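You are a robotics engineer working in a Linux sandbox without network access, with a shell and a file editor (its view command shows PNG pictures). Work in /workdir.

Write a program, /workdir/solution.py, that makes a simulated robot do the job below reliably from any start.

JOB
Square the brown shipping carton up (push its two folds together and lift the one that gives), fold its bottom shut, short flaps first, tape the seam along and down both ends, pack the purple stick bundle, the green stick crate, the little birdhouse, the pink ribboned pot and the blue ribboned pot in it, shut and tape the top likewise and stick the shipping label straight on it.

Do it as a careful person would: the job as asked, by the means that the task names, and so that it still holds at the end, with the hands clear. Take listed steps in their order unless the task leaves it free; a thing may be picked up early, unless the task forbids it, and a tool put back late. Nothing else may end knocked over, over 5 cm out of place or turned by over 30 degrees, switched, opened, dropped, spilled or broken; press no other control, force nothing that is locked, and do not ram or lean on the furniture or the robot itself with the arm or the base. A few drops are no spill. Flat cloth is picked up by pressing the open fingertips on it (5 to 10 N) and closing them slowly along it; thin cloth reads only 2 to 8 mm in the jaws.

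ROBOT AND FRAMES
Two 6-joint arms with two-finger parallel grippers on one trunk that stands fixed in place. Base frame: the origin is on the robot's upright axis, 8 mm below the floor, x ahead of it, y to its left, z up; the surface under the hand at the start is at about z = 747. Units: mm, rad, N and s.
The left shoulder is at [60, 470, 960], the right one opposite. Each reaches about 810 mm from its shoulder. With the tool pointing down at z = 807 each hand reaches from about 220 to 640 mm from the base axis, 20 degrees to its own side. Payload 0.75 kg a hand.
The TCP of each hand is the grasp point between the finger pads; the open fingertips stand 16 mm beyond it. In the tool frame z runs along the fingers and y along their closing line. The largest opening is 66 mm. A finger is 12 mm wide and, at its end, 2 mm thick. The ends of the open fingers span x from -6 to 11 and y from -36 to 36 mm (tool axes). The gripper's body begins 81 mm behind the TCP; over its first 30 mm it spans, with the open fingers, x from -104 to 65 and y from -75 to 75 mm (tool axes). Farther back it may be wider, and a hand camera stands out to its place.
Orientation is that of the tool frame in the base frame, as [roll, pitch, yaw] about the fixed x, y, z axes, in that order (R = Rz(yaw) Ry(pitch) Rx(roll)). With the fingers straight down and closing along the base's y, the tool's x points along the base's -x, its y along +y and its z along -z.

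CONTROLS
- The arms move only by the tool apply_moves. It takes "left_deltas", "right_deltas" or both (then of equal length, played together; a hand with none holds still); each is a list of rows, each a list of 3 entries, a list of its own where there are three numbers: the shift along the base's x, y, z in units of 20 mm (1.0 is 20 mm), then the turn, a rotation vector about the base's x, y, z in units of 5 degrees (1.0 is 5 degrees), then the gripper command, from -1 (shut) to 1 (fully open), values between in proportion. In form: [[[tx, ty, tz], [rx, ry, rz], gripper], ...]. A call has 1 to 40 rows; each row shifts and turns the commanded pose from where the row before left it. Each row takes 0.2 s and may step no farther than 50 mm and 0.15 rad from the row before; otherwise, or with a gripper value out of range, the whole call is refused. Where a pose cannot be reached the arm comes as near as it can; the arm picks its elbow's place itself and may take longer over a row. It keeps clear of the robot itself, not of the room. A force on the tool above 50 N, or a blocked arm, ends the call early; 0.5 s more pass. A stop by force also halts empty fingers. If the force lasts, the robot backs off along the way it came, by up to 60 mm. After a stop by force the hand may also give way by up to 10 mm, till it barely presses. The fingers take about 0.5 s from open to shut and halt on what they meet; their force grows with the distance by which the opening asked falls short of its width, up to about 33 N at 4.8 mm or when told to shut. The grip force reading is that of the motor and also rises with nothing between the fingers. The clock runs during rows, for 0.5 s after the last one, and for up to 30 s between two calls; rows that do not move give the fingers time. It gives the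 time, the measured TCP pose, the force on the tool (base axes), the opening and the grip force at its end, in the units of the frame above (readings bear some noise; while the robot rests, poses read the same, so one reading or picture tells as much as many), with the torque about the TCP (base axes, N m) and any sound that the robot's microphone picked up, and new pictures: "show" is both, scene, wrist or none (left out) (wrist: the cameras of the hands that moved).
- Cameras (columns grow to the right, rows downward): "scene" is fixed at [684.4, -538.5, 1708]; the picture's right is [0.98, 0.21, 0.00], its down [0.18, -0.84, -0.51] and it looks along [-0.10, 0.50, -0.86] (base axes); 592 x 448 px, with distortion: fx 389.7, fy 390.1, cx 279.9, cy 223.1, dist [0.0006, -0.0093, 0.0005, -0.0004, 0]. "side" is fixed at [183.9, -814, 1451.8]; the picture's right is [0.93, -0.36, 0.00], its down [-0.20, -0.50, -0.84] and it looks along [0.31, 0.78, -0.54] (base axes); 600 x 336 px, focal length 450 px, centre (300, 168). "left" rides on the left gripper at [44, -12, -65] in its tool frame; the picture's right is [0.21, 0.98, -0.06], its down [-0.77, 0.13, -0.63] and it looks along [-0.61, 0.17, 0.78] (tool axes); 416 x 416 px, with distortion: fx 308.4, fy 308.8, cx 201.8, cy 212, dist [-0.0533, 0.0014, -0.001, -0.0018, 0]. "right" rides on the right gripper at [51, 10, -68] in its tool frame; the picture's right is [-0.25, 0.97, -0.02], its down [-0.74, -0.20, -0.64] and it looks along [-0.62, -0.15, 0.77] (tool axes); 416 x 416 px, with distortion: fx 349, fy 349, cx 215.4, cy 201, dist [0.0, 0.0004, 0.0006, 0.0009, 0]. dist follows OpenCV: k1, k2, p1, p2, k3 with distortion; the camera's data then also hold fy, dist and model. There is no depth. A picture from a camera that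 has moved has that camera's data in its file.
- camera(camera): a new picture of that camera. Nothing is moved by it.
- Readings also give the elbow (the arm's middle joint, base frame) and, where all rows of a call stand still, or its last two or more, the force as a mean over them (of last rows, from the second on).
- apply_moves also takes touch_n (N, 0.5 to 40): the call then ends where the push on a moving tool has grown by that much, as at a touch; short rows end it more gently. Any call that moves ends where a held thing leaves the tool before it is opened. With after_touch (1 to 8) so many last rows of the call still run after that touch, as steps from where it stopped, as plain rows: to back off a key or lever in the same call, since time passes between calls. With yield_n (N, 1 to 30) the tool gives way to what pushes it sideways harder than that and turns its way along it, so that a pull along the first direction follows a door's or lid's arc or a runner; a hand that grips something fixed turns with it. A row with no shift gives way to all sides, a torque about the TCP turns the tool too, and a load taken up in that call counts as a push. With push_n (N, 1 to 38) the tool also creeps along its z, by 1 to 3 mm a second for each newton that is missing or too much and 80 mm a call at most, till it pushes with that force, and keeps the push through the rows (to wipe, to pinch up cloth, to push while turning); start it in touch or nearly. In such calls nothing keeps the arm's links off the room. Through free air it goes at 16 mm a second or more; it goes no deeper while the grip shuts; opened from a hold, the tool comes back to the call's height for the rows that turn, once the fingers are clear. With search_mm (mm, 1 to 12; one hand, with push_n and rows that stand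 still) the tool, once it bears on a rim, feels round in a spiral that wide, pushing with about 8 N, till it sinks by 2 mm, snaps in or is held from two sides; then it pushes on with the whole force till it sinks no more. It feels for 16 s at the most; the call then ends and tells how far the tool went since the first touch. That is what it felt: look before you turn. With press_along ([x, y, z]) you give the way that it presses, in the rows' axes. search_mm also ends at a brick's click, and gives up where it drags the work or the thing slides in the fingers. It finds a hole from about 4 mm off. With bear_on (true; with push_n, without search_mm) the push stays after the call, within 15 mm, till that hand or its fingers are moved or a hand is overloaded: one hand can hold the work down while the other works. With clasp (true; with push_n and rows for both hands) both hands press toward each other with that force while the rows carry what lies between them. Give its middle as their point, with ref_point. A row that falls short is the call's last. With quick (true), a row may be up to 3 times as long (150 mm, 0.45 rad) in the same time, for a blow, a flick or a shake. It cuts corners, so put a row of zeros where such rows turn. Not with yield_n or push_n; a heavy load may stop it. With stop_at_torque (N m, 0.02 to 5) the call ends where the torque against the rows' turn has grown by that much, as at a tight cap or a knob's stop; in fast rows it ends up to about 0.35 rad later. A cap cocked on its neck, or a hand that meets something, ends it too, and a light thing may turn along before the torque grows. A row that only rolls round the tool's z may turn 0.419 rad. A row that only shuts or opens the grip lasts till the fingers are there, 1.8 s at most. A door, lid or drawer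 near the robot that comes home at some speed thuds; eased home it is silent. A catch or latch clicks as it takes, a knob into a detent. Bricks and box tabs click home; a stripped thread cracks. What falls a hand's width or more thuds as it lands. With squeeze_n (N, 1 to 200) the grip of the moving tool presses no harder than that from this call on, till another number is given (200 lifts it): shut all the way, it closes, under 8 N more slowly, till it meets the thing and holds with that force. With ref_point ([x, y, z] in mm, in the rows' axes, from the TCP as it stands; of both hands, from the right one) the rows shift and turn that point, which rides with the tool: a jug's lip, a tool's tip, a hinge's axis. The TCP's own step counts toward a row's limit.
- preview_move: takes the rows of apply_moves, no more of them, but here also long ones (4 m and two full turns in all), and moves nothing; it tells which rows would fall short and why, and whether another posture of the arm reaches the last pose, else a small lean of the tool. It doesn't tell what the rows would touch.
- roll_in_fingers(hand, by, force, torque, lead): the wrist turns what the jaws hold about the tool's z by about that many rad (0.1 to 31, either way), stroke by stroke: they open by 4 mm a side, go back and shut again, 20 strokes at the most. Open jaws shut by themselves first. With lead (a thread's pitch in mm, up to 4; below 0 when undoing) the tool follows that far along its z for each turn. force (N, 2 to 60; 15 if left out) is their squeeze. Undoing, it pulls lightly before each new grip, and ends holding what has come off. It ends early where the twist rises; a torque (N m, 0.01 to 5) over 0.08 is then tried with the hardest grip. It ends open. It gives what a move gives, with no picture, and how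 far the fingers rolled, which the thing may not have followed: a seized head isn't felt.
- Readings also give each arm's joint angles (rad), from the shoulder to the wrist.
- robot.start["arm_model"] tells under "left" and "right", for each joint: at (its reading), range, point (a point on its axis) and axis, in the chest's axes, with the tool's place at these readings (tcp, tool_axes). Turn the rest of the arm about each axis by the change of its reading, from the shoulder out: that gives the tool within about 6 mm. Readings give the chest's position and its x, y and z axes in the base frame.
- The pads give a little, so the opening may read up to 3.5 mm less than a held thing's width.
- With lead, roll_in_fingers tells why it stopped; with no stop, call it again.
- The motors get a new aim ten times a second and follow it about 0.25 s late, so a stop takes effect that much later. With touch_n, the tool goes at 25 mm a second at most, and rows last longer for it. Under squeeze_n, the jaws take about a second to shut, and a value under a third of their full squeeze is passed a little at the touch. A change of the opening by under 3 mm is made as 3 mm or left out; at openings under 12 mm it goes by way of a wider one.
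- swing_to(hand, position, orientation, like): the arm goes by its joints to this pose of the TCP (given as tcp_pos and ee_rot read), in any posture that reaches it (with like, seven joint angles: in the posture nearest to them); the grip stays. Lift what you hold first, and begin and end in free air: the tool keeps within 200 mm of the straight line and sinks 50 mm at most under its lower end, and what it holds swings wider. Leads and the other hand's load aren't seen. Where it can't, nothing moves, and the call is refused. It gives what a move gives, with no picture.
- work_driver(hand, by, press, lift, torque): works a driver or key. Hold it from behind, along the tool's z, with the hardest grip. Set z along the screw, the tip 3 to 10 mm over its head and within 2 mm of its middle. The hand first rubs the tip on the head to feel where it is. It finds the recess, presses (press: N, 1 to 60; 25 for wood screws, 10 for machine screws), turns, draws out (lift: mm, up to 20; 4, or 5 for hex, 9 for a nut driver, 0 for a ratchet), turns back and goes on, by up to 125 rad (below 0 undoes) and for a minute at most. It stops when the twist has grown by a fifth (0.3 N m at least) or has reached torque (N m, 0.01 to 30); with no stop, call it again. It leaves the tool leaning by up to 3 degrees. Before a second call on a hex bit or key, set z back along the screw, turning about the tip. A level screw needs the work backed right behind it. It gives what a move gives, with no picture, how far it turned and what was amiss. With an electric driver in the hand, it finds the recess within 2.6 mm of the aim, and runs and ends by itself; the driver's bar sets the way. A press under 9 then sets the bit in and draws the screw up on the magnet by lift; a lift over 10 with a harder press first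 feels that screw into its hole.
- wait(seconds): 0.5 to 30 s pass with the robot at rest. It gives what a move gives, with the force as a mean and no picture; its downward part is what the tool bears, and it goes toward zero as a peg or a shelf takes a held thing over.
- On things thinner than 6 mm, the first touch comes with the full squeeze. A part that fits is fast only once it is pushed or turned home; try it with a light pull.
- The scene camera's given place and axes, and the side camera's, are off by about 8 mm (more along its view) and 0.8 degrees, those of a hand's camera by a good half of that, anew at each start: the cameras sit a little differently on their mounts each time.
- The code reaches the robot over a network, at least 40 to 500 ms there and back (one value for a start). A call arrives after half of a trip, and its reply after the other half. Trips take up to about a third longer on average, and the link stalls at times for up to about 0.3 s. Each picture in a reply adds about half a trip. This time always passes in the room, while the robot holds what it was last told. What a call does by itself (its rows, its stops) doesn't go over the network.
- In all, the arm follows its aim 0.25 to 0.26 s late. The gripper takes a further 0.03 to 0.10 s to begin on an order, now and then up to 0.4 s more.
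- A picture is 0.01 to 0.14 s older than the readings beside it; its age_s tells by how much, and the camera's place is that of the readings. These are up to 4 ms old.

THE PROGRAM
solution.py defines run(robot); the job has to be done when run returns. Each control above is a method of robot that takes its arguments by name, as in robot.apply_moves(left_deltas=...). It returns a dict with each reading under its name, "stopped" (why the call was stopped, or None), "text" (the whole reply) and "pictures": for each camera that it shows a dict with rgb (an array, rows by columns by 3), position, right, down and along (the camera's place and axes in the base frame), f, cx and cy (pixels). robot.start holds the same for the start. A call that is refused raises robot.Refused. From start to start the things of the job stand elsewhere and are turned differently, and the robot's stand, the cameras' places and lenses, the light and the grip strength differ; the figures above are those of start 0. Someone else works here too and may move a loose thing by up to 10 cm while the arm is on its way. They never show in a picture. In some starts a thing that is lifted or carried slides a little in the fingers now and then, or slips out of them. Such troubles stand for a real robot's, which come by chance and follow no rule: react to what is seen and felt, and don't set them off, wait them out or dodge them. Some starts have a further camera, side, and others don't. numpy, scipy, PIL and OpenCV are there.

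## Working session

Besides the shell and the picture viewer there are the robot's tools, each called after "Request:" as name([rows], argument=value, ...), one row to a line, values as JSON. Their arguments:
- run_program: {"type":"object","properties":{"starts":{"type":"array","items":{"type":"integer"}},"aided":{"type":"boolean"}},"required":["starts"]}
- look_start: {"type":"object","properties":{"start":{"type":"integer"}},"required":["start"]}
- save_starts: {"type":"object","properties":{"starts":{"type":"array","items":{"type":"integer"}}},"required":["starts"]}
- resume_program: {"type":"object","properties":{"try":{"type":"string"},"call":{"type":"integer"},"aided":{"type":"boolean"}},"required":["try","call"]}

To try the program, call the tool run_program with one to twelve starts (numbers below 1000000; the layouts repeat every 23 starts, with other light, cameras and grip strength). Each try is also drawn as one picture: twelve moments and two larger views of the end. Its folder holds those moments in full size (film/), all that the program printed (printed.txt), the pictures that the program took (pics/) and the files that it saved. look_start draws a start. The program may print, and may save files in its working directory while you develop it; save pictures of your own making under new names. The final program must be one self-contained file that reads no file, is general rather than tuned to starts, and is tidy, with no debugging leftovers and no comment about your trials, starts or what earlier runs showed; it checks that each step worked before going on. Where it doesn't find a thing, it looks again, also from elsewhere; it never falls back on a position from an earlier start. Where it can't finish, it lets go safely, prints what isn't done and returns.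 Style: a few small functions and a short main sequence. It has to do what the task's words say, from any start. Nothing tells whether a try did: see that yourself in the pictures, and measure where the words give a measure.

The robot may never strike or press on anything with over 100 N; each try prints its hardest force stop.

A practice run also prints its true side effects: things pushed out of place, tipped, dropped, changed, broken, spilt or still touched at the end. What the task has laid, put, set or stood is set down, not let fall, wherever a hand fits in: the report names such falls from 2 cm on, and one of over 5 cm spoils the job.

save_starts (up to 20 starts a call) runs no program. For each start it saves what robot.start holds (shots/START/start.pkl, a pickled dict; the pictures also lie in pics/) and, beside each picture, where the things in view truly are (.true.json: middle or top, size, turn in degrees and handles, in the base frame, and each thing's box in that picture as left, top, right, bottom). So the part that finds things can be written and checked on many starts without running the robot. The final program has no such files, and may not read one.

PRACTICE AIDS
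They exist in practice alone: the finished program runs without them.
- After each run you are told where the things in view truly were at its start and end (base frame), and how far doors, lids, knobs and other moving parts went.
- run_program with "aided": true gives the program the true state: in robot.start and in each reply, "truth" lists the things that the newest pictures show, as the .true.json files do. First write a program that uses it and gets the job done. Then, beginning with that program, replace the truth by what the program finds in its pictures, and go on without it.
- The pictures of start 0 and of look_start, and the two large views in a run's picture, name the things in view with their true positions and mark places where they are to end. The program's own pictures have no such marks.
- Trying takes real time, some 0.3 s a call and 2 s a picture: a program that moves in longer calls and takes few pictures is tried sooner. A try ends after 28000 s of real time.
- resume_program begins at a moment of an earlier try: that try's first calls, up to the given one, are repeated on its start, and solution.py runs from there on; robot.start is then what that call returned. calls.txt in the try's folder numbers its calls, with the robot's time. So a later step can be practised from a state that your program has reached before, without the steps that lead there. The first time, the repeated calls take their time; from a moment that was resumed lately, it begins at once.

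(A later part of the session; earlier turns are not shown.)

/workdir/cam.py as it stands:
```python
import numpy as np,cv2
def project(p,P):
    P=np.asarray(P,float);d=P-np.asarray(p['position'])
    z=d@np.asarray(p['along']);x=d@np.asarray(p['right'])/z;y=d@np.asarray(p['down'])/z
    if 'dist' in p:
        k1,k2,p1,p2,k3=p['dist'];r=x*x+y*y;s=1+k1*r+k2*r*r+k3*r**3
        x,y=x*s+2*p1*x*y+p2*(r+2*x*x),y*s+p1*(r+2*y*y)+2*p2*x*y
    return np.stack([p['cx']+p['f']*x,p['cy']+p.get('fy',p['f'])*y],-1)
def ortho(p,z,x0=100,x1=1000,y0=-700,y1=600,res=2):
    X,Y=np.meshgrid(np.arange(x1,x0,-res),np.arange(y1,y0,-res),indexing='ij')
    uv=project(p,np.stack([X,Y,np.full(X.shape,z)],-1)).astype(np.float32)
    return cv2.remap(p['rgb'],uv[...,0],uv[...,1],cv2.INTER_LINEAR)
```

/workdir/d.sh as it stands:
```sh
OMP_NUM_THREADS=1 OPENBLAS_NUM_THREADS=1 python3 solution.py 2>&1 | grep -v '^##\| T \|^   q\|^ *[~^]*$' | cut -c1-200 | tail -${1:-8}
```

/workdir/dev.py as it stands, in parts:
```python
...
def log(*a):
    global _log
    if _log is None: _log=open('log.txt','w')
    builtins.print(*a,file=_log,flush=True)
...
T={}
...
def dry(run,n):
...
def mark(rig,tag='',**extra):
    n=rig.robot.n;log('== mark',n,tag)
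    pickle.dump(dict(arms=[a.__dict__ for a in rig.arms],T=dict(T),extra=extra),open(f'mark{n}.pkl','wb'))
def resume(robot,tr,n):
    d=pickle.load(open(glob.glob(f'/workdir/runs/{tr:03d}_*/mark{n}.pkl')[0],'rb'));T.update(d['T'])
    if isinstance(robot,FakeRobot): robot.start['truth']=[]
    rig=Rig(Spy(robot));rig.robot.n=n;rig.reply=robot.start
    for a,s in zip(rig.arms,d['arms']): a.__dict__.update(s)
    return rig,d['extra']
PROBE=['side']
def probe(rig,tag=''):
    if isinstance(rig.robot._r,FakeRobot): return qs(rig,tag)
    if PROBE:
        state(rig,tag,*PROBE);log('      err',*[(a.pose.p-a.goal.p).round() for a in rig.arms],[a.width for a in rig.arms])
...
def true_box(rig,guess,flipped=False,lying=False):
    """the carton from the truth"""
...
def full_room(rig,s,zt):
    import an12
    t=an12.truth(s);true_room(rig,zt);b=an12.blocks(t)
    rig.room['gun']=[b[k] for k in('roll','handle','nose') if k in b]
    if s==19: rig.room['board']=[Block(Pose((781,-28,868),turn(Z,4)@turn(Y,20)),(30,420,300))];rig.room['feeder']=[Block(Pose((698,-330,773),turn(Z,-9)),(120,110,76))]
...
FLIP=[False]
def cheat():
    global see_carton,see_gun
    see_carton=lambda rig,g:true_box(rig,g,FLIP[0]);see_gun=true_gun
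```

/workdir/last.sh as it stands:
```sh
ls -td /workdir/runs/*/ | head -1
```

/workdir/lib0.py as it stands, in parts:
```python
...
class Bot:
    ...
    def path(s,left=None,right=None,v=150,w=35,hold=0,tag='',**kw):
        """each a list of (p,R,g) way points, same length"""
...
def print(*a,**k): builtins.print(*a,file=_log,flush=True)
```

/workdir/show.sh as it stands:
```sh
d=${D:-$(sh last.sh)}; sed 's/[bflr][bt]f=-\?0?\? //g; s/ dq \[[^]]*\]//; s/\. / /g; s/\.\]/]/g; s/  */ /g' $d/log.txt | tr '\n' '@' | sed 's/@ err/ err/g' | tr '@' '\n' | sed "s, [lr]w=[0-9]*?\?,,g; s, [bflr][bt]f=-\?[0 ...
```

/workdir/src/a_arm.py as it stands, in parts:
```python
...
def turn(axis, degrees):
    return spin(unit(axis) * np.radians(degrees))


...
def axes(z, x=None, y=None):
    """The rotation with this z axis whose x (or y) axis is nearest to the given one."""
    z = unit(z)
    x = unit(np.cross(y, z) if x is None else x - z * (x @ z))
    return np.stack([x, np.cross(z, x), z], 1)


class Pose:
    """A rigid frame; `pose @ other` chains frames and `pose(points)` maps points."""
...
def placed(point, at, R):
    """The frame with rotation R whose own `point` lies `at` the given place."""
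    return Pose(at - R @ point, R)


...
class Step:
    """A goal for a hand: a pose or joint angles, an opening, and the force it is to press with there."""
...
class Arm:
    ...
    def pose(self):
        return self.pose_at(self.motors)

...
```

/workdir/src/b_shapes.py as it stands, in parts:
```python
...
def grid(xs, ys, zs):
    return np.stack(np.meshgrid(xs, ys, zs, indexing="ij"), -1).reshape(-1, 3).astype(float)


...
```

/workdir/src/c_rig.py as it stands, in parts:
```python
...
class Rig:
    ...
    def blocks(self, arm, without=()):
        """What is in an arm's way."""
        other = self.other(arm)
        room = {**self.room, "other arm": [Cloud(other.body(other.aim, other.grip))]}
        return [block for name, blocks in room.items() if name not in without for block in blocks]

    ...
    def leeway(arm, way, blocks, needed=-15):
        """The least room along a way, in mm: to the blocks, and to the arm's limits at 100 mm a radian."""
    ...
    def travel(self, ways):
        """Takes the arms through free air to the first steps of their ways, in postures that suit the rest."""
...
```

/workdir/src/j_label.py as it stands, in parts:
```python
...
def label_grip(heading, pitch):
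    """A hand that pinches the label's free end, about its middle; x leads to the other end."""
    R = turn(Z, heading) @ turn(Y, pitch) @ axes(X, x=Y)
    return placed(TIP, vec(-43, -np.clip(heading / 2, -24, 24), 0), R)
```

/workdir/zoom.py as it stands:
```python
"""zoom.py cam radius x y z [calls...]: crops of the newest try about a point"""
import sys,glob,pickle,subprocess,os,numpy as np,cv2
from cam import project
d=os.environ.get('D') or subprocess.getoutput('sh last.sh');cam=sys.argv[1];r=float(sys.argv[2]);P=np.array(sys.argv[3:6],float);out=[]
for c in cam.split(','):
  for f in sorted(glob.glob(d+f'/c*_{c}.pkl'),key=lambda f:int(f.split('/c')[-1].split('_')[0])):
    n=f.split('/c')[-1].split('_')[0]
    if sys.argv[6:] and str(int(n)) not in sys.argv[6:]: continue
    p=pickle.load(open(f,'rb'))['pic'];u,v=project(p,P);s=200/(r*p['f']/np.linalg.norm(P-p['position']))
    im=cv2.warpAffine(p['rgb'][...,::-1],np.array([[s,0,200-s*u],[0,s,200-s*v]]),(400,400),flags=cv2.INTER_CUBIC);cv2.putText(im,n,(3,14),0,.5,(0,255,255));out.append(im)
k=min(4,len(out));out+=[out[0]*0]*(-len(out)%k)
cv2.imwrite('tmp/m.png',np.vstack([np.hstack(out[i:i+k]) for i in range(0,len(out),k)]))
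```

```bash
cd /workdir && sh show.sh | sed 's/ .[bt]f=[0-9]*?\?//g'; python3 zoom.py side,right 130 640 -326 850
```

```text
 box moved [ 0 -0 -0] res 1.0 yaw 42 [408.4 -46.3 787 ] shear -1 [90.3 90 90.2 90 ]
12.38135896008805
== mark 502 
## 505 at [472, 13, 788] -48.0 90 lsr=7? bw=91 err [-1 -0 2] [ 1 0 -0] [66.0, 23.8]
 T shipping label 505 [673.0, -326.0, 811.0] -99.0 0 [810.0, 811.0]
[76.0, 114.0, 0.0]
## 508 shut [472, 13, 788] -48.0 90 lsr=7? bw=91 err [-1 -0 2] [1 1 0] [66.0, 5.0]
 T shipping label 508 [673.0, -326.0, 814.0] -99.0 0 [810.0, 818.0]
[76.0, 114.0, 0.0]
## 511 (-5, 0, 8) [472, 13, 788] -48.0 90 lsr=7? bw=91 err [-1 -0 2] [ 2 -1 4] [66.0, 0.3]
 T shipping label 511 [663.0, -325.0, 829.0] -99.0 31 [810.0, 848.0]
[76.0, 114.0, 0.0]
## 514 (-20, 0, 20) [472, 13, 788] -48.0 90 lsr=7? bw=91 err [-1 -0 2] [-0 0 0] [66.0, 0.3]
 T shipping label 514 [650.0, -324.0, 825.0] -99.0 10 [810.0, 839.0]
[76.0, 114.0, 0.0]
## 517 (-45, 0, 40) [472, 13, 788] -48.0 90 lsr=7? bw=91 err [-1 -0 2] [-1 -0 -1] [66.0, 0.3]
 T shipping label 517 [622.0, -320.0, 835.0] -99.0 25 [810.0, 859.0]
[76.0, 114.0, 0.0]
## 520 (-70, 0, 120) [472, 13, 788] -48.0 90 lsr=7? bw=91 err [-1 -0 2] [-1 -1 -2] [66.0, 0.3]
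 T shipping label 520 [587.0, -315.0, 898.0] -99.0 47 [858.0, 938.0]
[76.0, 114.0, 0.0]
== mark 520 
```

View /workdir/tmp/m.png

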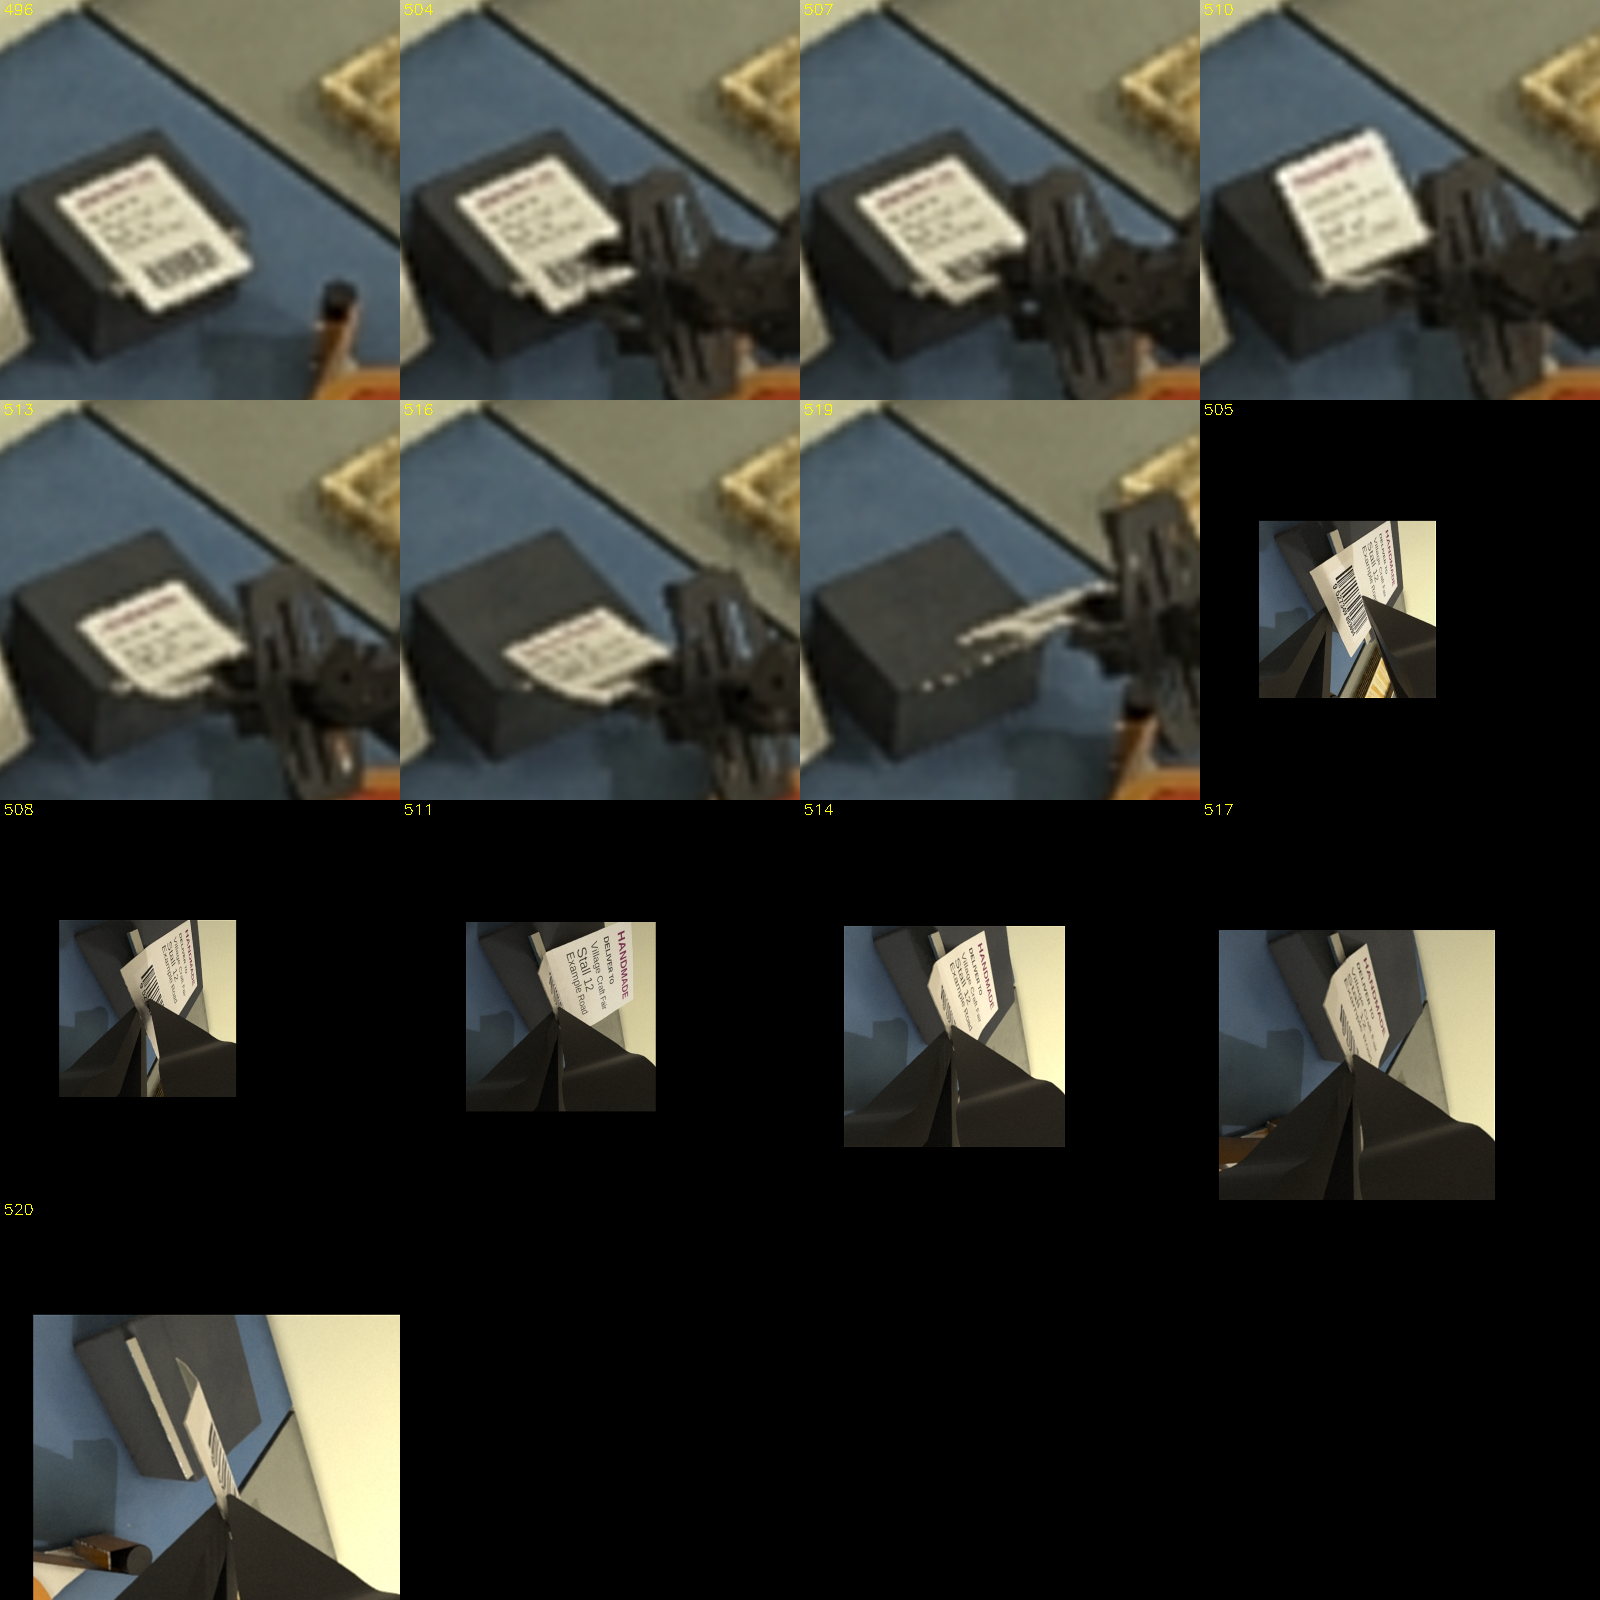

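```bash
cd /workdir && cat > solution.py <<'E'
import sys; sys.path.insert(0,'/workdir')
from dev import *
PROBE[:]=['side','left'];cheat();FLIP[0]=True
@halting
def run(robot):
    rig,e=resume(robot,73,520);L,R=rig.arms;zt=735;full_room(rig,19,zt);box=true_box(rig,e['box'],True)
    Q=box.pose@Pose((-46,0,LID),turn(Z,90))
    def lab(tag):
        probe(rig,tag);t=T['shipping label'];log('   label',t['n']>rig.robot.n-2,Q.inv(t['centre']),round(t['yaw']+90-Q.yaw),t['tilt'],np.array(t['foot_top_z'])-Q.p[2])
    g=Q@label_grip(0,20);R.cargo=grid((-38,38),(-20,20),(16,116))
    w=[g+Q.R@vec(*d) for d in((14,0,90),(14,0,55),(7,0,35),(3,0,20),(1,0,7))]
    rig.travel({R:w});R.cargo=TIP
    def dab(x,s,r): return [Step(Q@placed(TIP,vec(x,0,z),turn(Y,s)@axes(-Z,X*r)),40,-Z*f) for z,f in((25,0),(0,0),(0,8),(0,0),(25,0))]
    st=max(product((30,15),ROLLS),key=lambda p:rig.leeway(L,dab(38,*p),rig.blocks(L,('carton','other arm'))));rig.travel({L:[dab(38,*st)[0].to+Z*50,dab(38,*st)]});lab('above')
    for p in w[1:]: rig.go(R,p,speed=40);lab('lay')
    rig.go(L,dab(38,*st),speed=50);lab('dab');rig.go(L,dab(0,*st)[:3],speed=50);lab('hold')
    rig.go(R,Step(w[-1]+Z*3,9),None,None);lab('open');rig.go(R,w[-1]+Q.R@vec(-30,0,5),speed=30);lab('out');rig.go(R,w[-1]+Q.R@vec(-90,0,50))
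    rig.go(L,dab(0,*st)[3:],dab(-38,*st),speed=50);lab('dab');rig.go(L,L.goal+vec(-30,60,100));lab('end');mark(rig,box=box)
if __name__=='__main__': dry(run,19)
E
sh d.sh 2
```

```text
   label False [-318.9    3.1   58.8] -141 47 [18.8 98.8]
HALT Trouble('the left arm cannot reach [ 397. -102.  880.]') [16, 18, 56, 42, 252]
```

Request:
resume_program(try="073_start19", call=520, aided=true)

```text
start 19: the program ran to its end; ended at 731 s after 34 calls; force stops 0; side effects: pc label is still touched; picture: runs/074_start19/film.png
truly, at the start (base frame, mm): brown shipping carton middle [426.0, 81.0, 737.0], turned -95.0 degrees; purple stick bundle middle [285.0, 307.0, 747.0], turned -72.0 degrees; brown shipping carton inside top [381.0, 85.0, 824.0], turned -95.0 degrees; green stick crate middle [371.0, 316.0, 751.0], turned -141.0 degrees; little birdhouse middle [620.0, -34.0, 766.0], turned -118.0 degrees; pink ribboned pot middle [599.0, 199.0, 766.0], turned 133.0 degrees; blue ribboned pot middle [535.0, 296.0, 766.0], turned -168.0 degrees; shipping label middle [673.0, -326.0, 811.0], turned -99.0 degrees; brown shipping carton back wall middle [411.0, -88.0, 747.0], turned to 178.0 degrees (shut 90.0, open 0.0); brown shipping carton back bottom flap middle [318.0, -80.0, 747.0], turned to 0.0 degrees (shut 90.0, open 0.0); brown shipping carton back top flap middle [505.0, -96.0, 747.0], turned to 0.0 degrees (shut 90.0, open 0.0); red tape gun middle [426.0, -342.0, 764.0], turned 0.0 degrees; brown shipping carton front bottom flap middle [332.0, 89.0, 737.0], turned to 0.0 degrees (shut 90.0, open 0.0); brown shipping carton front top flap middle [519.0, 74.0, 737.0], turned to 0.0 degrees (shut 90.0, open 0.0); brown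 shipping carton left wall middle [428.0, 116.0, 744.0], turned to 2.0 degrees (shut 90.0, open 0.0); brown shipping carton left bottom flap middle [339.0, 124.0, 744.0], turned to 0.0 degrees (shut 90.0, open 0.0)
truly, at the end (base frame, mm): brown shipping carton middle [474.0, 12.0, 788.0], turned -48.0 degrees; little birdhouse middle [620.0, -34.0, 766.0], turned -118.0 degrees; shipping label middle [377.0, -75.0, 841.0], turned 44.0 degrees; brown shipping carton back top flap middle [379.0, -78.0, 838.0], turned to 90.2 degrees (shut 90.0, open 0.0); brown shipping carton back wall middle [347.0, -107.0, 788.0], turned to 90.9 degrees (shut 90.0, open 0.0); brown shipping carton left top flap middle [358.0, 11.0, 835.0], turned to 90.0 degrees (shut 90.0, open 0.0); brown shipping carton front top flap middle [442.0, -17.0, 838.0], turned to 90.2 degrees (shut 90.0, open 0.0); brown shipping carton right top flap middle [463.0, -106.0, 835.0], turned to 90.0 degrees (shut 90.0, open 0.0); brown shipping carton right wall middle [492.0, -138.0, 788.0], turned to 89.1 degrees (shut 90.0, open 0.0); brown shipping carton left wall middle [328.0, 42.0, 788.0], turned to 89.1 degrees (shut 90.0, open 0.0); brown shipping carton right bottom flap middle [463.0, -106.0, 741.0], turned to 89.7 degrees (shut 90.0, open 0.0); red tape gun middle [426.0, -350.0, 764.0], turned 1.0 degrees; label feeder middle [698.0, -330.0, 773.0], turned -99.0 degrees; carton leaflet middle [781.0, -28.0, 868.0], turned -86.0 degrees
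truly, parts that move: brown shipping carton back wall turns from 90 (shut) to 0 (open) degrees: 178 at the start, 90.9 to 178 on the way, 90.9 at the end; brown shipping carton back bottom flap turns from 90 (shut) to 0 (open) degrees: 0 at the start, 0 to 0 on the way, 0 at the end; brown shipping carton back top flap turns from 90 (shut) to 0 (open) degrees: 0 at the start, 0 to 90.2 on the way, 90.2 at the end; brown shipping carton front bottom flap turns from 90 (shut) to 0 (open) degrees: 0 at the start, 0 to 0 on the way, 0 at the end; brown shipping carton front top flap turns from 90 (shut) to 0 (open) degrees: 0 at the start, 0 to 90.3 on the way, 90.2 at the end; brown shipping carton left wall turns from 90 (shut) to 0 (open) degrees: 2 at the start, 2 to 89.1 on the way, 89.1 at the end; brown shipping carton left bottom flap turns from 90 (shut) to 0 (open) degrees: 0 at the start, 0 to 0 on the way, 0 at the end; brown shipping carton left top flap turns from 90 (shut) to 0 (open) degrees: 90 at the start, 90 to 90 on the way, 90 at the end
```

```bash
cd /workdir && sh show.sh | sed 's/ .[bt]f=[0-9]*?\?//g'; python3 zoom.py side 150 375 -80 850
```

```text
 box moved [-0 0 0] res 1.0 yaw 42 [408.4 -46.3 787 ] shear -1 [90.3 90 90.2 90 ]
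## 529 above [472, 13, 788] -48.0 90 lsr=7? bw=91 err [1 0 0] [-1 1 -1] [66.0, 0.3]
 label True [ 9.7 -0.2 64.8] 1 35 [35.8 94.8]
## 532 lay [472, 13, 788] -48.0 90 lsr=7? bw=91 err [ 1 -0 1] [-1 0 0] [66.0, 0.3]
 label True [ 9.7 -0.2 30.8] 2 35 [ 0.8 60.8]
## 535 lay [472, 13, 788] -48.0 90 lsr=7? bw=91 err [ 1 -0 1] [ 1 -0 1] [66.0, 0.3]
 label True [ 6.9 -1.7 21.8] 2 23 [ 0.8 41.8]
## 538 lay [472, 13, 788] -48.0 90 lsr=7? bw=91 err [ 1 -0 1] [ 1 -0 1] [66.0, 0.3]
 label True [ 4.1 -1.8 13.8] 2 13 [ 0.8 26.8]
## 541 lay [472, 13, 788] -48.0 90 lsr=7? bw=91 err [ 1 -0 1] [1 1 1] [66.0, 0.3]
 label True [ 3.4 -2.6 7.8] 2 0 [ 0.8 14.8]
## 544 dab [473, 13, 788] -48.0 90 lsr=7? bw=91 err [-1 -1 3] [2 1 1] [39.6, 0.3]
 label True [ 2 -2.6 7.8] 2 0 [ 0.8 14.8]
## 547 hold [474, 12, 788] -48.0 90 lsr=7? bw=91 err [1 0 3] [ 4 -1 1] [39.3, 0.3]
 label True [ 0.6 -2.7 7.8] 2 0 [ 0.8 14.8]
## 550 open [474, 12, 788] -48.0 90 lsr=7? bw=91 err [1 0 3] [ 3 -0 -2] [39.3, 8.2]
 label True [ 0.6 -2.7 5.8] 2 0 [ 0.8 10.8]
## 553 out [474, 12, 788] -48.0 90 lsr=7? bw=91 err [ 1 -0 4] [0 0 1] [39.3, 8.2]
 label True [-0.1 -3.4 1.8] 2 0 [0.8 1.8]
HALT Trouble('the left arm cannot reach [ 397 -102 880]') [16, 18, 56, 42, 252]
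```

View /workdir/tmp/m.png

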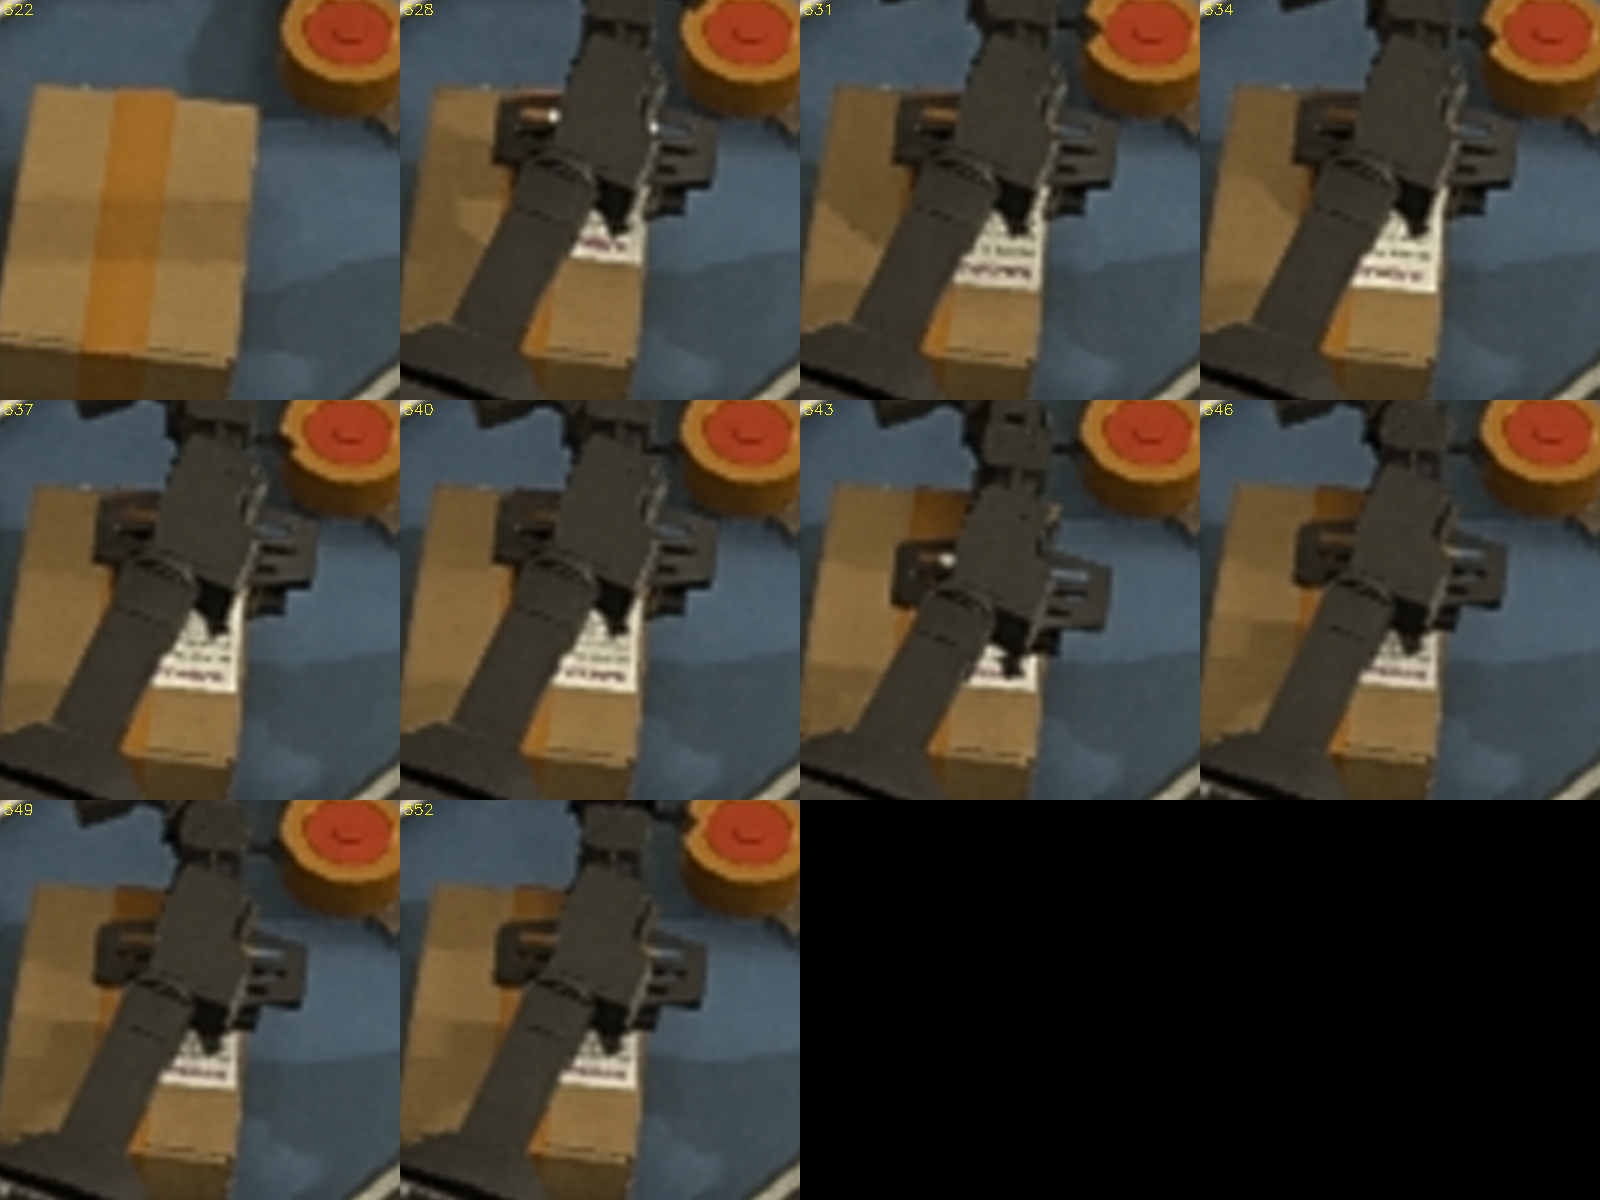

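```bash
cd /workdir && cp solution.py tmp/label1.py; cat an4.py an5.py; python3 - <<'E'
import pickle
d=pickle.load(open('/workdir/runs/005_start19/id.pkl','rb'));print(type(d),len(d));x=d[-1];print(type(x),[k for k in x] if isinstance(x,dict) else [type(k) for k in x])
p=pickle.load(open('/workdir/shots/19/start.pkl','rb'));print([k for k in p],{k:v for k,v in p['pictures']['left'].items() if k!='rgb'})
E
```

```text
from an3 import *
from scipy.optimize import least_squares
from scipy import ndimage as ndi
def ztop(b): return np.interp(b,[-50,120],[13.4,7.4])
def segs(W=136.,Ws=132.7,H=50.5,Hs=47.,e=0.8,f=3.):
    S=[]  # p0,p1,outward normal or None
    for s in(1,-1):
        S+=[((s*W,-285),(s*W,-56),(s,0),'L'),((s*Ws,-44),(s*Ws,115),(s,0),'S')]
        S+=[((s*56,120-f),(s*128,120-f),(0,1),'fl'),((s*56,-290+f),(s*130,-290+f),(0,-1),'fr')]
        S+=[((s*56,-50),(s*128,-50),None,'slit'),((s*H,-280),(s*H,-60),None,'H'),((s*Hs,-40),(s*Hs,110),None,'Hs')]
    S+=[((-44,120+e),(44,120+e),(0,1),'el'),((-44,-290-e),(44,-290-e),(0,-1),'er')]
    P=[];N=[];K=[];Nm=[]
    for a,b,n,nm in S:
        a=np.array(a,float);b=np.array(b,float);m=int(np.linalg.norm(b-a)/6);d=unit(b-a)
        for t in np.linspace(0,1,m):
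            p=a+(b-a)*t;P.append((*p,ztop(p[1])));N.append((*(n or (d[1],-d[0])),0));K.append(n is not None);Nm.append(nm)
    return np.array(P),np.array(N,float),np.array(K),np.array(Nm)
def moved(pic,x):
    R=Rot.from_rotvec(x[:3]).as_matrix();p=dict(pic)
    for k in('right','down','along'): p[k]=R@pic[k]
    p['position']=pic['position']+x[3:6];return p
def samp(im,uv): return ndi.map_coordinates(im,[uv[...,1]-.5,uv[...,0]-.5],order=1,cval=np.nan)
def fit(pic,O,R,model):
    rgb=pic['rgb'].astype(np.float32);L=np.log(cv2.GaussianBlur(rgb,(0,0),1)+8);ch=np.stack([L[...,0]-L[...,1],L[...,1]-L[...,2]],-1)
    g=np.array([(a,b,10) for a in np.linspace(-90,90,9) for b in np.linspace(-240,70,12)])@R.T+O;uv=project(pic,g)
    c=np.stack([samp(ch[...,i],uv) for i in(0,1)],-1);c=np.median(c[np.nan_to_num(c.sum(1))>.35],0)
    M=(np.linalg.norm(ch-c,axis=-1)<.16).astype(np.float32);blue=(ch.sum(-1)<-.12).astype(np.float32)
    P,N,K,Nm=model;Pw=P@R.T+O;Nw=N@R.T
    G=np.array([(a,b,10) for a in np.linspace(-165,165,34) for b in np.linspace(-325,155,49)]);ins=(abs(G[:,0])<135)&(abs(G[:,1]+85)<205);G=G@R.T+O
    x=np.zeros(6)
    for sg in(12,4):
        Mb=cv2.GaussianBlur(M,(0,0),sg);Bb=cv2.GaussianBlur(blue,(0,0),sg)
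        def f(x):
            uv=project(moved(pic,x),G);return np.r_[np.nan_to_num(np.where(ins,samp(Bb,uv),samp(Mb,uv))),x[3:]/10]
        x=least_squares(f,x,x_scale=[.01]*3+[3]*3,diff_step=None,max_nfev=30).x
    Rr=cv2.GaussianBlur(rgb[...,0],(0,0),.7)
    for rad in(10,5,3,3):
        p=moved(pic,x);uv=project(p,Pw);tv=project(p,Pw+np.cross(Z,Nw))-uv;tv/=np.linalg.norm(tv,axis=1)[:,None];n=np.stack([tv[:,1],-tv[:,0]],1);n*=np.sign(((project(p,Pw+Nw)-uv)*n).sum(1))[:,None]
        t=np.arange(-rad,rad+.01,.2);at=lambda im,o:np.mean([samp(im,uv[:,None]+n[:,None]*(t+o)[None,:,None]+tv[:,None]*k) for k in(-2,0,2)],0)
        e=(at(Rr,-.7)-at(Rr,.7))*(at(M,-4)>.5)*(at(blue,5)>.5);l=((at(Rr,-2.5)+at(Rr,2.5))/2-at(Rr,0))*(at(M,-7)>.5)*(at(M,7)>.5)
        sc=np.nan_to_num(np.where(K[:,None],e,l));i=sc.argmax(1);ok=(sc.max(1)>3)&(i>0)&(i<len(t)-1)
        ok&=~(K&(((p['position']-Pw)*Nw).sum(1)>40))
        q=uv+n*t[i][:,None]
        f=lambda x:np.r_[((project(moved(pic,x),Pw)-q)*n).sum(1)[ok],x[3:]/100]
        r=least_squares(f,x,loss='cauchy',f_scale=rad/6,x_scale=[.01]*3+[3]*3);x=r.x
    return dict(x=x,idx=np.where(ok)[0],q=q[ok],n=n[ok],res=r.fun[:-3],sd=np.sqrt(np.diag(np.linalg.inv(r.jac.T@r.jac)))*.5)
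if __name__=='__main__':
  model=segs();ims=[];OUT={}
  for s in(19,5,3):
    d=pickle.load(open(f'runs/005_start{s}/id.pkl','rb'));O,R,e=carton_frame(d['T']);OUT[s]=dict(O=O,R=R,F=[])
    a,b=np.meshgrid(np.arange(160,-160,-.5),np.arange(145,-315,-.5),indexing='ij');G=np.stack([a,b,ztop(b)],-1)@R.T+O
    for x in d['P']:
        f=fit(x['pic'],O,R,model);f.update(h=x['h'],r=x['r'],cmd=x['cmd'],pic={k:v for k,v in x['pic'].items() if k!='rgb'});OUT[s]['F'].append(f)
        if s==19 and len(OUT[s]['F'])%3==0: print(x['h'],np.degrees(f['x'][:3]),f['x'][3:],len(f['res']),np.median(abs(f['res'])).round(2),f['sd'][3:])
        if np.median(abs(f['res']))<.4 and s==19:
            uv=project(moved(x['pic'],f['x']),G).astype(np.float32)-.5;ims.append(cv2.remap(x['pic']['rgb'],uv[...,0],uv[...,1],cv2.INTER_LINEAR))
  pickle.dump(OUT,open('tmp/fits.pkl','wb'))
  S=np.zeros(ims[0].shape);W=np.zeros(ims[0].shape[:2])
  for i in ims: w=i.max(-1)>65;S+=i*w[...,None];W+=w
  cv2.imwrite('tmp/a.png',(S/np.maximum(W,1)[...,None])[...,::-1]);print(len(ims))
from an4 import *
def grav(h,q):
    # joint torques of gravity, rough masses
    R=Rz(q[0]);s=SH[h];e=s+R@Ry(q[1]+OFF)@Z*L1;R2=R@Ry(q[1]+q[2]);w=e+R2@Z*L2;R3=R2@Rz(q[3]);R5=R3@Ry(q[4])@Rz(q[5])
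    m=[(.8,s+(e-s)*.7),(.32,e+(w-e)*.35),(.42,e+(w-e)*.84),(.12,w+R5@Z*45),(.55,w+R5@A(-12,0,100))]
    t=lambda o,ax,k:sum(np.cross(p-o,-Z*mm*9.81e-3)@ax for mm,p in m[k:])
    return A(0,t(s,R@Y,0),t(e,R@Y,1),t(w,R2@Z,3),t(w,R3@Y,3),t(w,R5@Z,4))
if __name__=='__main__':
  P=segs()[0];OUT=pickle.load(open('tmp/fits.pkl','rb'))
  for s,o in OUT.items():
    Pw=P@o['R'].T+o['O']
    for h in HANDS:
        F=[f for f in o['F'] if f['h']==h and np.median(abs(f['res']))<.4 and len(f['res'])>120]
        for f in F:
            r=f['r'];f['qq']=q6(h,r[h+'_joint angles']);f['p']=A(*r[h+'_tcp_pos']);f['R']=Rot.from_euler('xyz',r[h+'_ee_rot']).as_matrix();c=f['pic']
            f['Rc']=f['R'].T@np.stack([c['right'],c['down'],c['along']],1);f['tc']=f['R'].T@(c['position']-f['p']);f['g']=grav(h,f['qq']);f['J']=jac(h,f['qq'])
        def cam(f,x):
            dq=np.radians(x[:6]+x[12:18]*f['g']+x[18:24]*np.tanh(f['g']/.03));d=f['J']@dq
            R=Rot.from_rotvec(d[3:]).as_matrix()@f['R'];p=f['p']+d[:3]*1e3;C=R@Rot.from_rotvec(np.radians(x[6:9])).as_matrix()@f['Rc'];t=p+R@(f['tc']+x[9:12])
            B=Rot.from_rotvec(np.radians(x[24:27])).as_matrix();t=SH[h]+B@(t-SH[h])+x[27:30];C=B@C
            return dict(f['pic'],position=t,right=C[:,0],down=C[:,1],along=C[:,2],f=f['pic']['f']*(1+x[30]/100),fy=f['pic']['fy']*(1+x[30]/100))
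        print(s,h,len(F),'own',np.median(abs(np.concatenate([f['res'] for f in F]))).round(2),'mount sd',np.std([f['tc'] for f in F],0))
        for nm,idx in dict(mount=np.r_[6:12],off=np.r_[0:5,6:12],flex=np.r_[0:5,6:12,13:17],back=np.r_[0:5,6:12,13:17,21:24],base=np.r_[0:5,6:12,13:17,21:24,24:26,27:31]).items():
            def res(y):
                x=np.zeros(31);x[idx]=y
                return np.concatenate([((project(cam(f,x),Pw[f['idx']])-f['q'])*f['n']).sum(1) for f in F]+[y*.1])
            r=least_squares(res,np.zeros(len(idx)),loss='soft_l1');print('  ',nm,np.median(abs(r.fun)).round(2),r.x.round(1) if nm in('flex','base') else '')
<class 'dict'> 5Traceback (most recent call last):
  File "<stdin>", line 2, in <module>
KeyError: -1
```

```bash
cd /workdir && python3 - <<'E'
import pickle
d=pickle.load(open('/workdir/runs/005_start19/id.pkl','rb'));print(list(d),len(d['P']),list(d['P'][0]))
p=pickle.load(open('/workdir/shots/19/start.pkl','rb'));print([k for k in p],{k:v for k,v in p['pictures']['left'].items() if k!='rgb'})
import cv2,numpy as np
ims=[]
for s in range(24):
    p=pickle.load(open(f'/workdir/shots/{s}/start.pkl','rb'))['pictures'];im=cv2.resize(p['scene']['rgb'][...,::-1],(400,300),interpolation=cv2.INTER_AREA);cv2.putText(im,str(s),(3,14),0,.5,(0,255,255));ims.append(im)
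cv2.imwrite('tmp/m.png',np.vstack([np.hstack(ims[i:i+5]) for i in range(0,20,5)]))
E
timeout 500 python3 an5.py 2>&1 | cut -c1-220
```

```text
['D', 'P', 'S', 'T', 'model'] 48 ['h', 'pic', 'r', 'cmd']
['stopped', 'text', 'clock', 'left_tcp_pos', 'left_ee_rot', 'left_contact_force', 'left_wrist_torque', 'left_grip_width', 'left_grip_force', 'left_joint angles', 'left_elbow', 'right_tcp_pos', 'right_ee_rot', 'right_contact_force', 'right_wrist_torque', 'right_grip_width', 'right_grip_force', 'right_joint angles', 'right_elbow', 'chest position', 'chest axes', 'pictures', 'arm_model'] {'position': array([ 343. ,  275. , 1143.3]), 'right': array([-0.3267,  0.9444,  0.037 ]), 'down': array([0.7546, 0.237 , 0.6119]), 'along': array([ 0.5692,  0.2279, -0.79  ]), 'f': 298.6, 'cx': 207.8, 'cy': 206.2, 'fy': 298.9, 'dist': array([ 0.0015,  0.0057, -0.0007,  0.0003,  0.    ]), 'model': 'radial', 'age_s': 0.045}
19 left 24 own 0.2 mount sd [0.15 0.16 0.16]
   mount 2.41 
   off 0.35 
   flex 0.29 [ 0.3 -0.6  0.3 -1.8 -1.   0.2 -0.1  2.2  0.9  0.4  0.1  0.1  0.   0.4  0.1]
   back 0.28 
   base 0.23 [ 0.4 -0.6  0.  -1.8 -1.   0.1 -0.   2.4  1.2  0.1 -0.6  0.   0.   0.1 -0.   0.  -0.  -0.1 -0.   0.5 -0.7  1.2  0.2  0.4]
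19 right 24 own 0.2 mount sd [0.15 0.17 0.18]
   mount 1.31 
   off 0.31 
   flex 0.29 [ 0.2  0.4 -0.8 -0.8  1.1 -0.2 -0.3  1.1  0.7 -2.7  4.9 -0.   0.   0.1  0. ]
   back 0.29 
   base 0.24 [ 0.2  0.1 -0.7 -0.8  1.1 -0.  -0.2  1.1  1.1 -1.8  3.3  0.   0.1  0.2  0.1  0.  -0.   0.   0.3  0.2  1.9  0.  -1.3  0.3]
5 left 15 own 0.21 mount sd [0.12 0.12 0.13]
   mount 3.49 
   off 0.36 
   flex 0.32 [ 1.1  0.5 -0.5 -2.2  1.  -0.2  1.1  3.5 -7.6 10.5  6.5 -0.   0.  -0.5 -0.5]
   back 0.31 
   base 0.29 [ 0.7  0.4 -0.3 -2.2  0.9 -0.1  1.   3.2 -3.6  8.7  2.  -0.   0.  -0.1 -0.2  0.   0.  -0.1 -0.4  0.2  4.3  2.1  1.7  1.5]
5 right 24 own 0.2 mount sd [0.14 0.13 0.15]
   mount 4.31 
   off 0.62 
   flex 0.4 [-0.5  1.9 -0.9 -1.6  3.5 -0.   0.4 -1.  -6.  -1.   1.4 -0.1 -0.1 -0.6 -0.4]
   back 0.4 
   base 0.25 [ 0.2 -0.2  0.1 -1.5  3.4 -0.2  0.2 -0.4 -4.2 -0.2 -0.3  0.   0.  -0.1 -0.1  0.1  0.   0.1 -0.2  0.2 11.7  3.3  0.4 -0.1]
3 left 24 own 0.21 mount sd [0.12 0.18 0.18]
   mount 6.19 
   off 0.69 
   flex 0.44 [-0.8  1.8 -0.7  3.8  1.9 -0.2  0.8 -1.  -0.3 -2.4 -2.5 -0.1 -0.2 -0.5 -0.2]
   back 0.44 
   base 0.3 [-1.1  0.1  0.1  3.7  1.7 -0.   0.7 -1.3  2.  -2.9 -4.9  0.  -0.  -0.   0.   0.  -0.  -0.1  0.2 -0.1  7.4 -3.1  0.4  0.5]
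3 right 24 own 0.2 mount sd [0.12 0.16 0.19]
   mount 9.0 
   off 0.52 
   flex 0.36 [ 0.8  1.3 -0.8 -3.2  1.2 -0.1 -0.2 -1.6 -1.8 -2.   1.5 -0.1 -0.  -0.6 -0.4]
   back 0.36 
   base 0.25 [ 1.   0.4 -0.1 -3.1  1.1 -0.3 -0.3 -1.4 -0.4 -2.5  0.8  0.  -0.   0.2  0.1 -0.  -0.  -0.  -0.  -0.2  4.9  2.   1.9  0.2]
```

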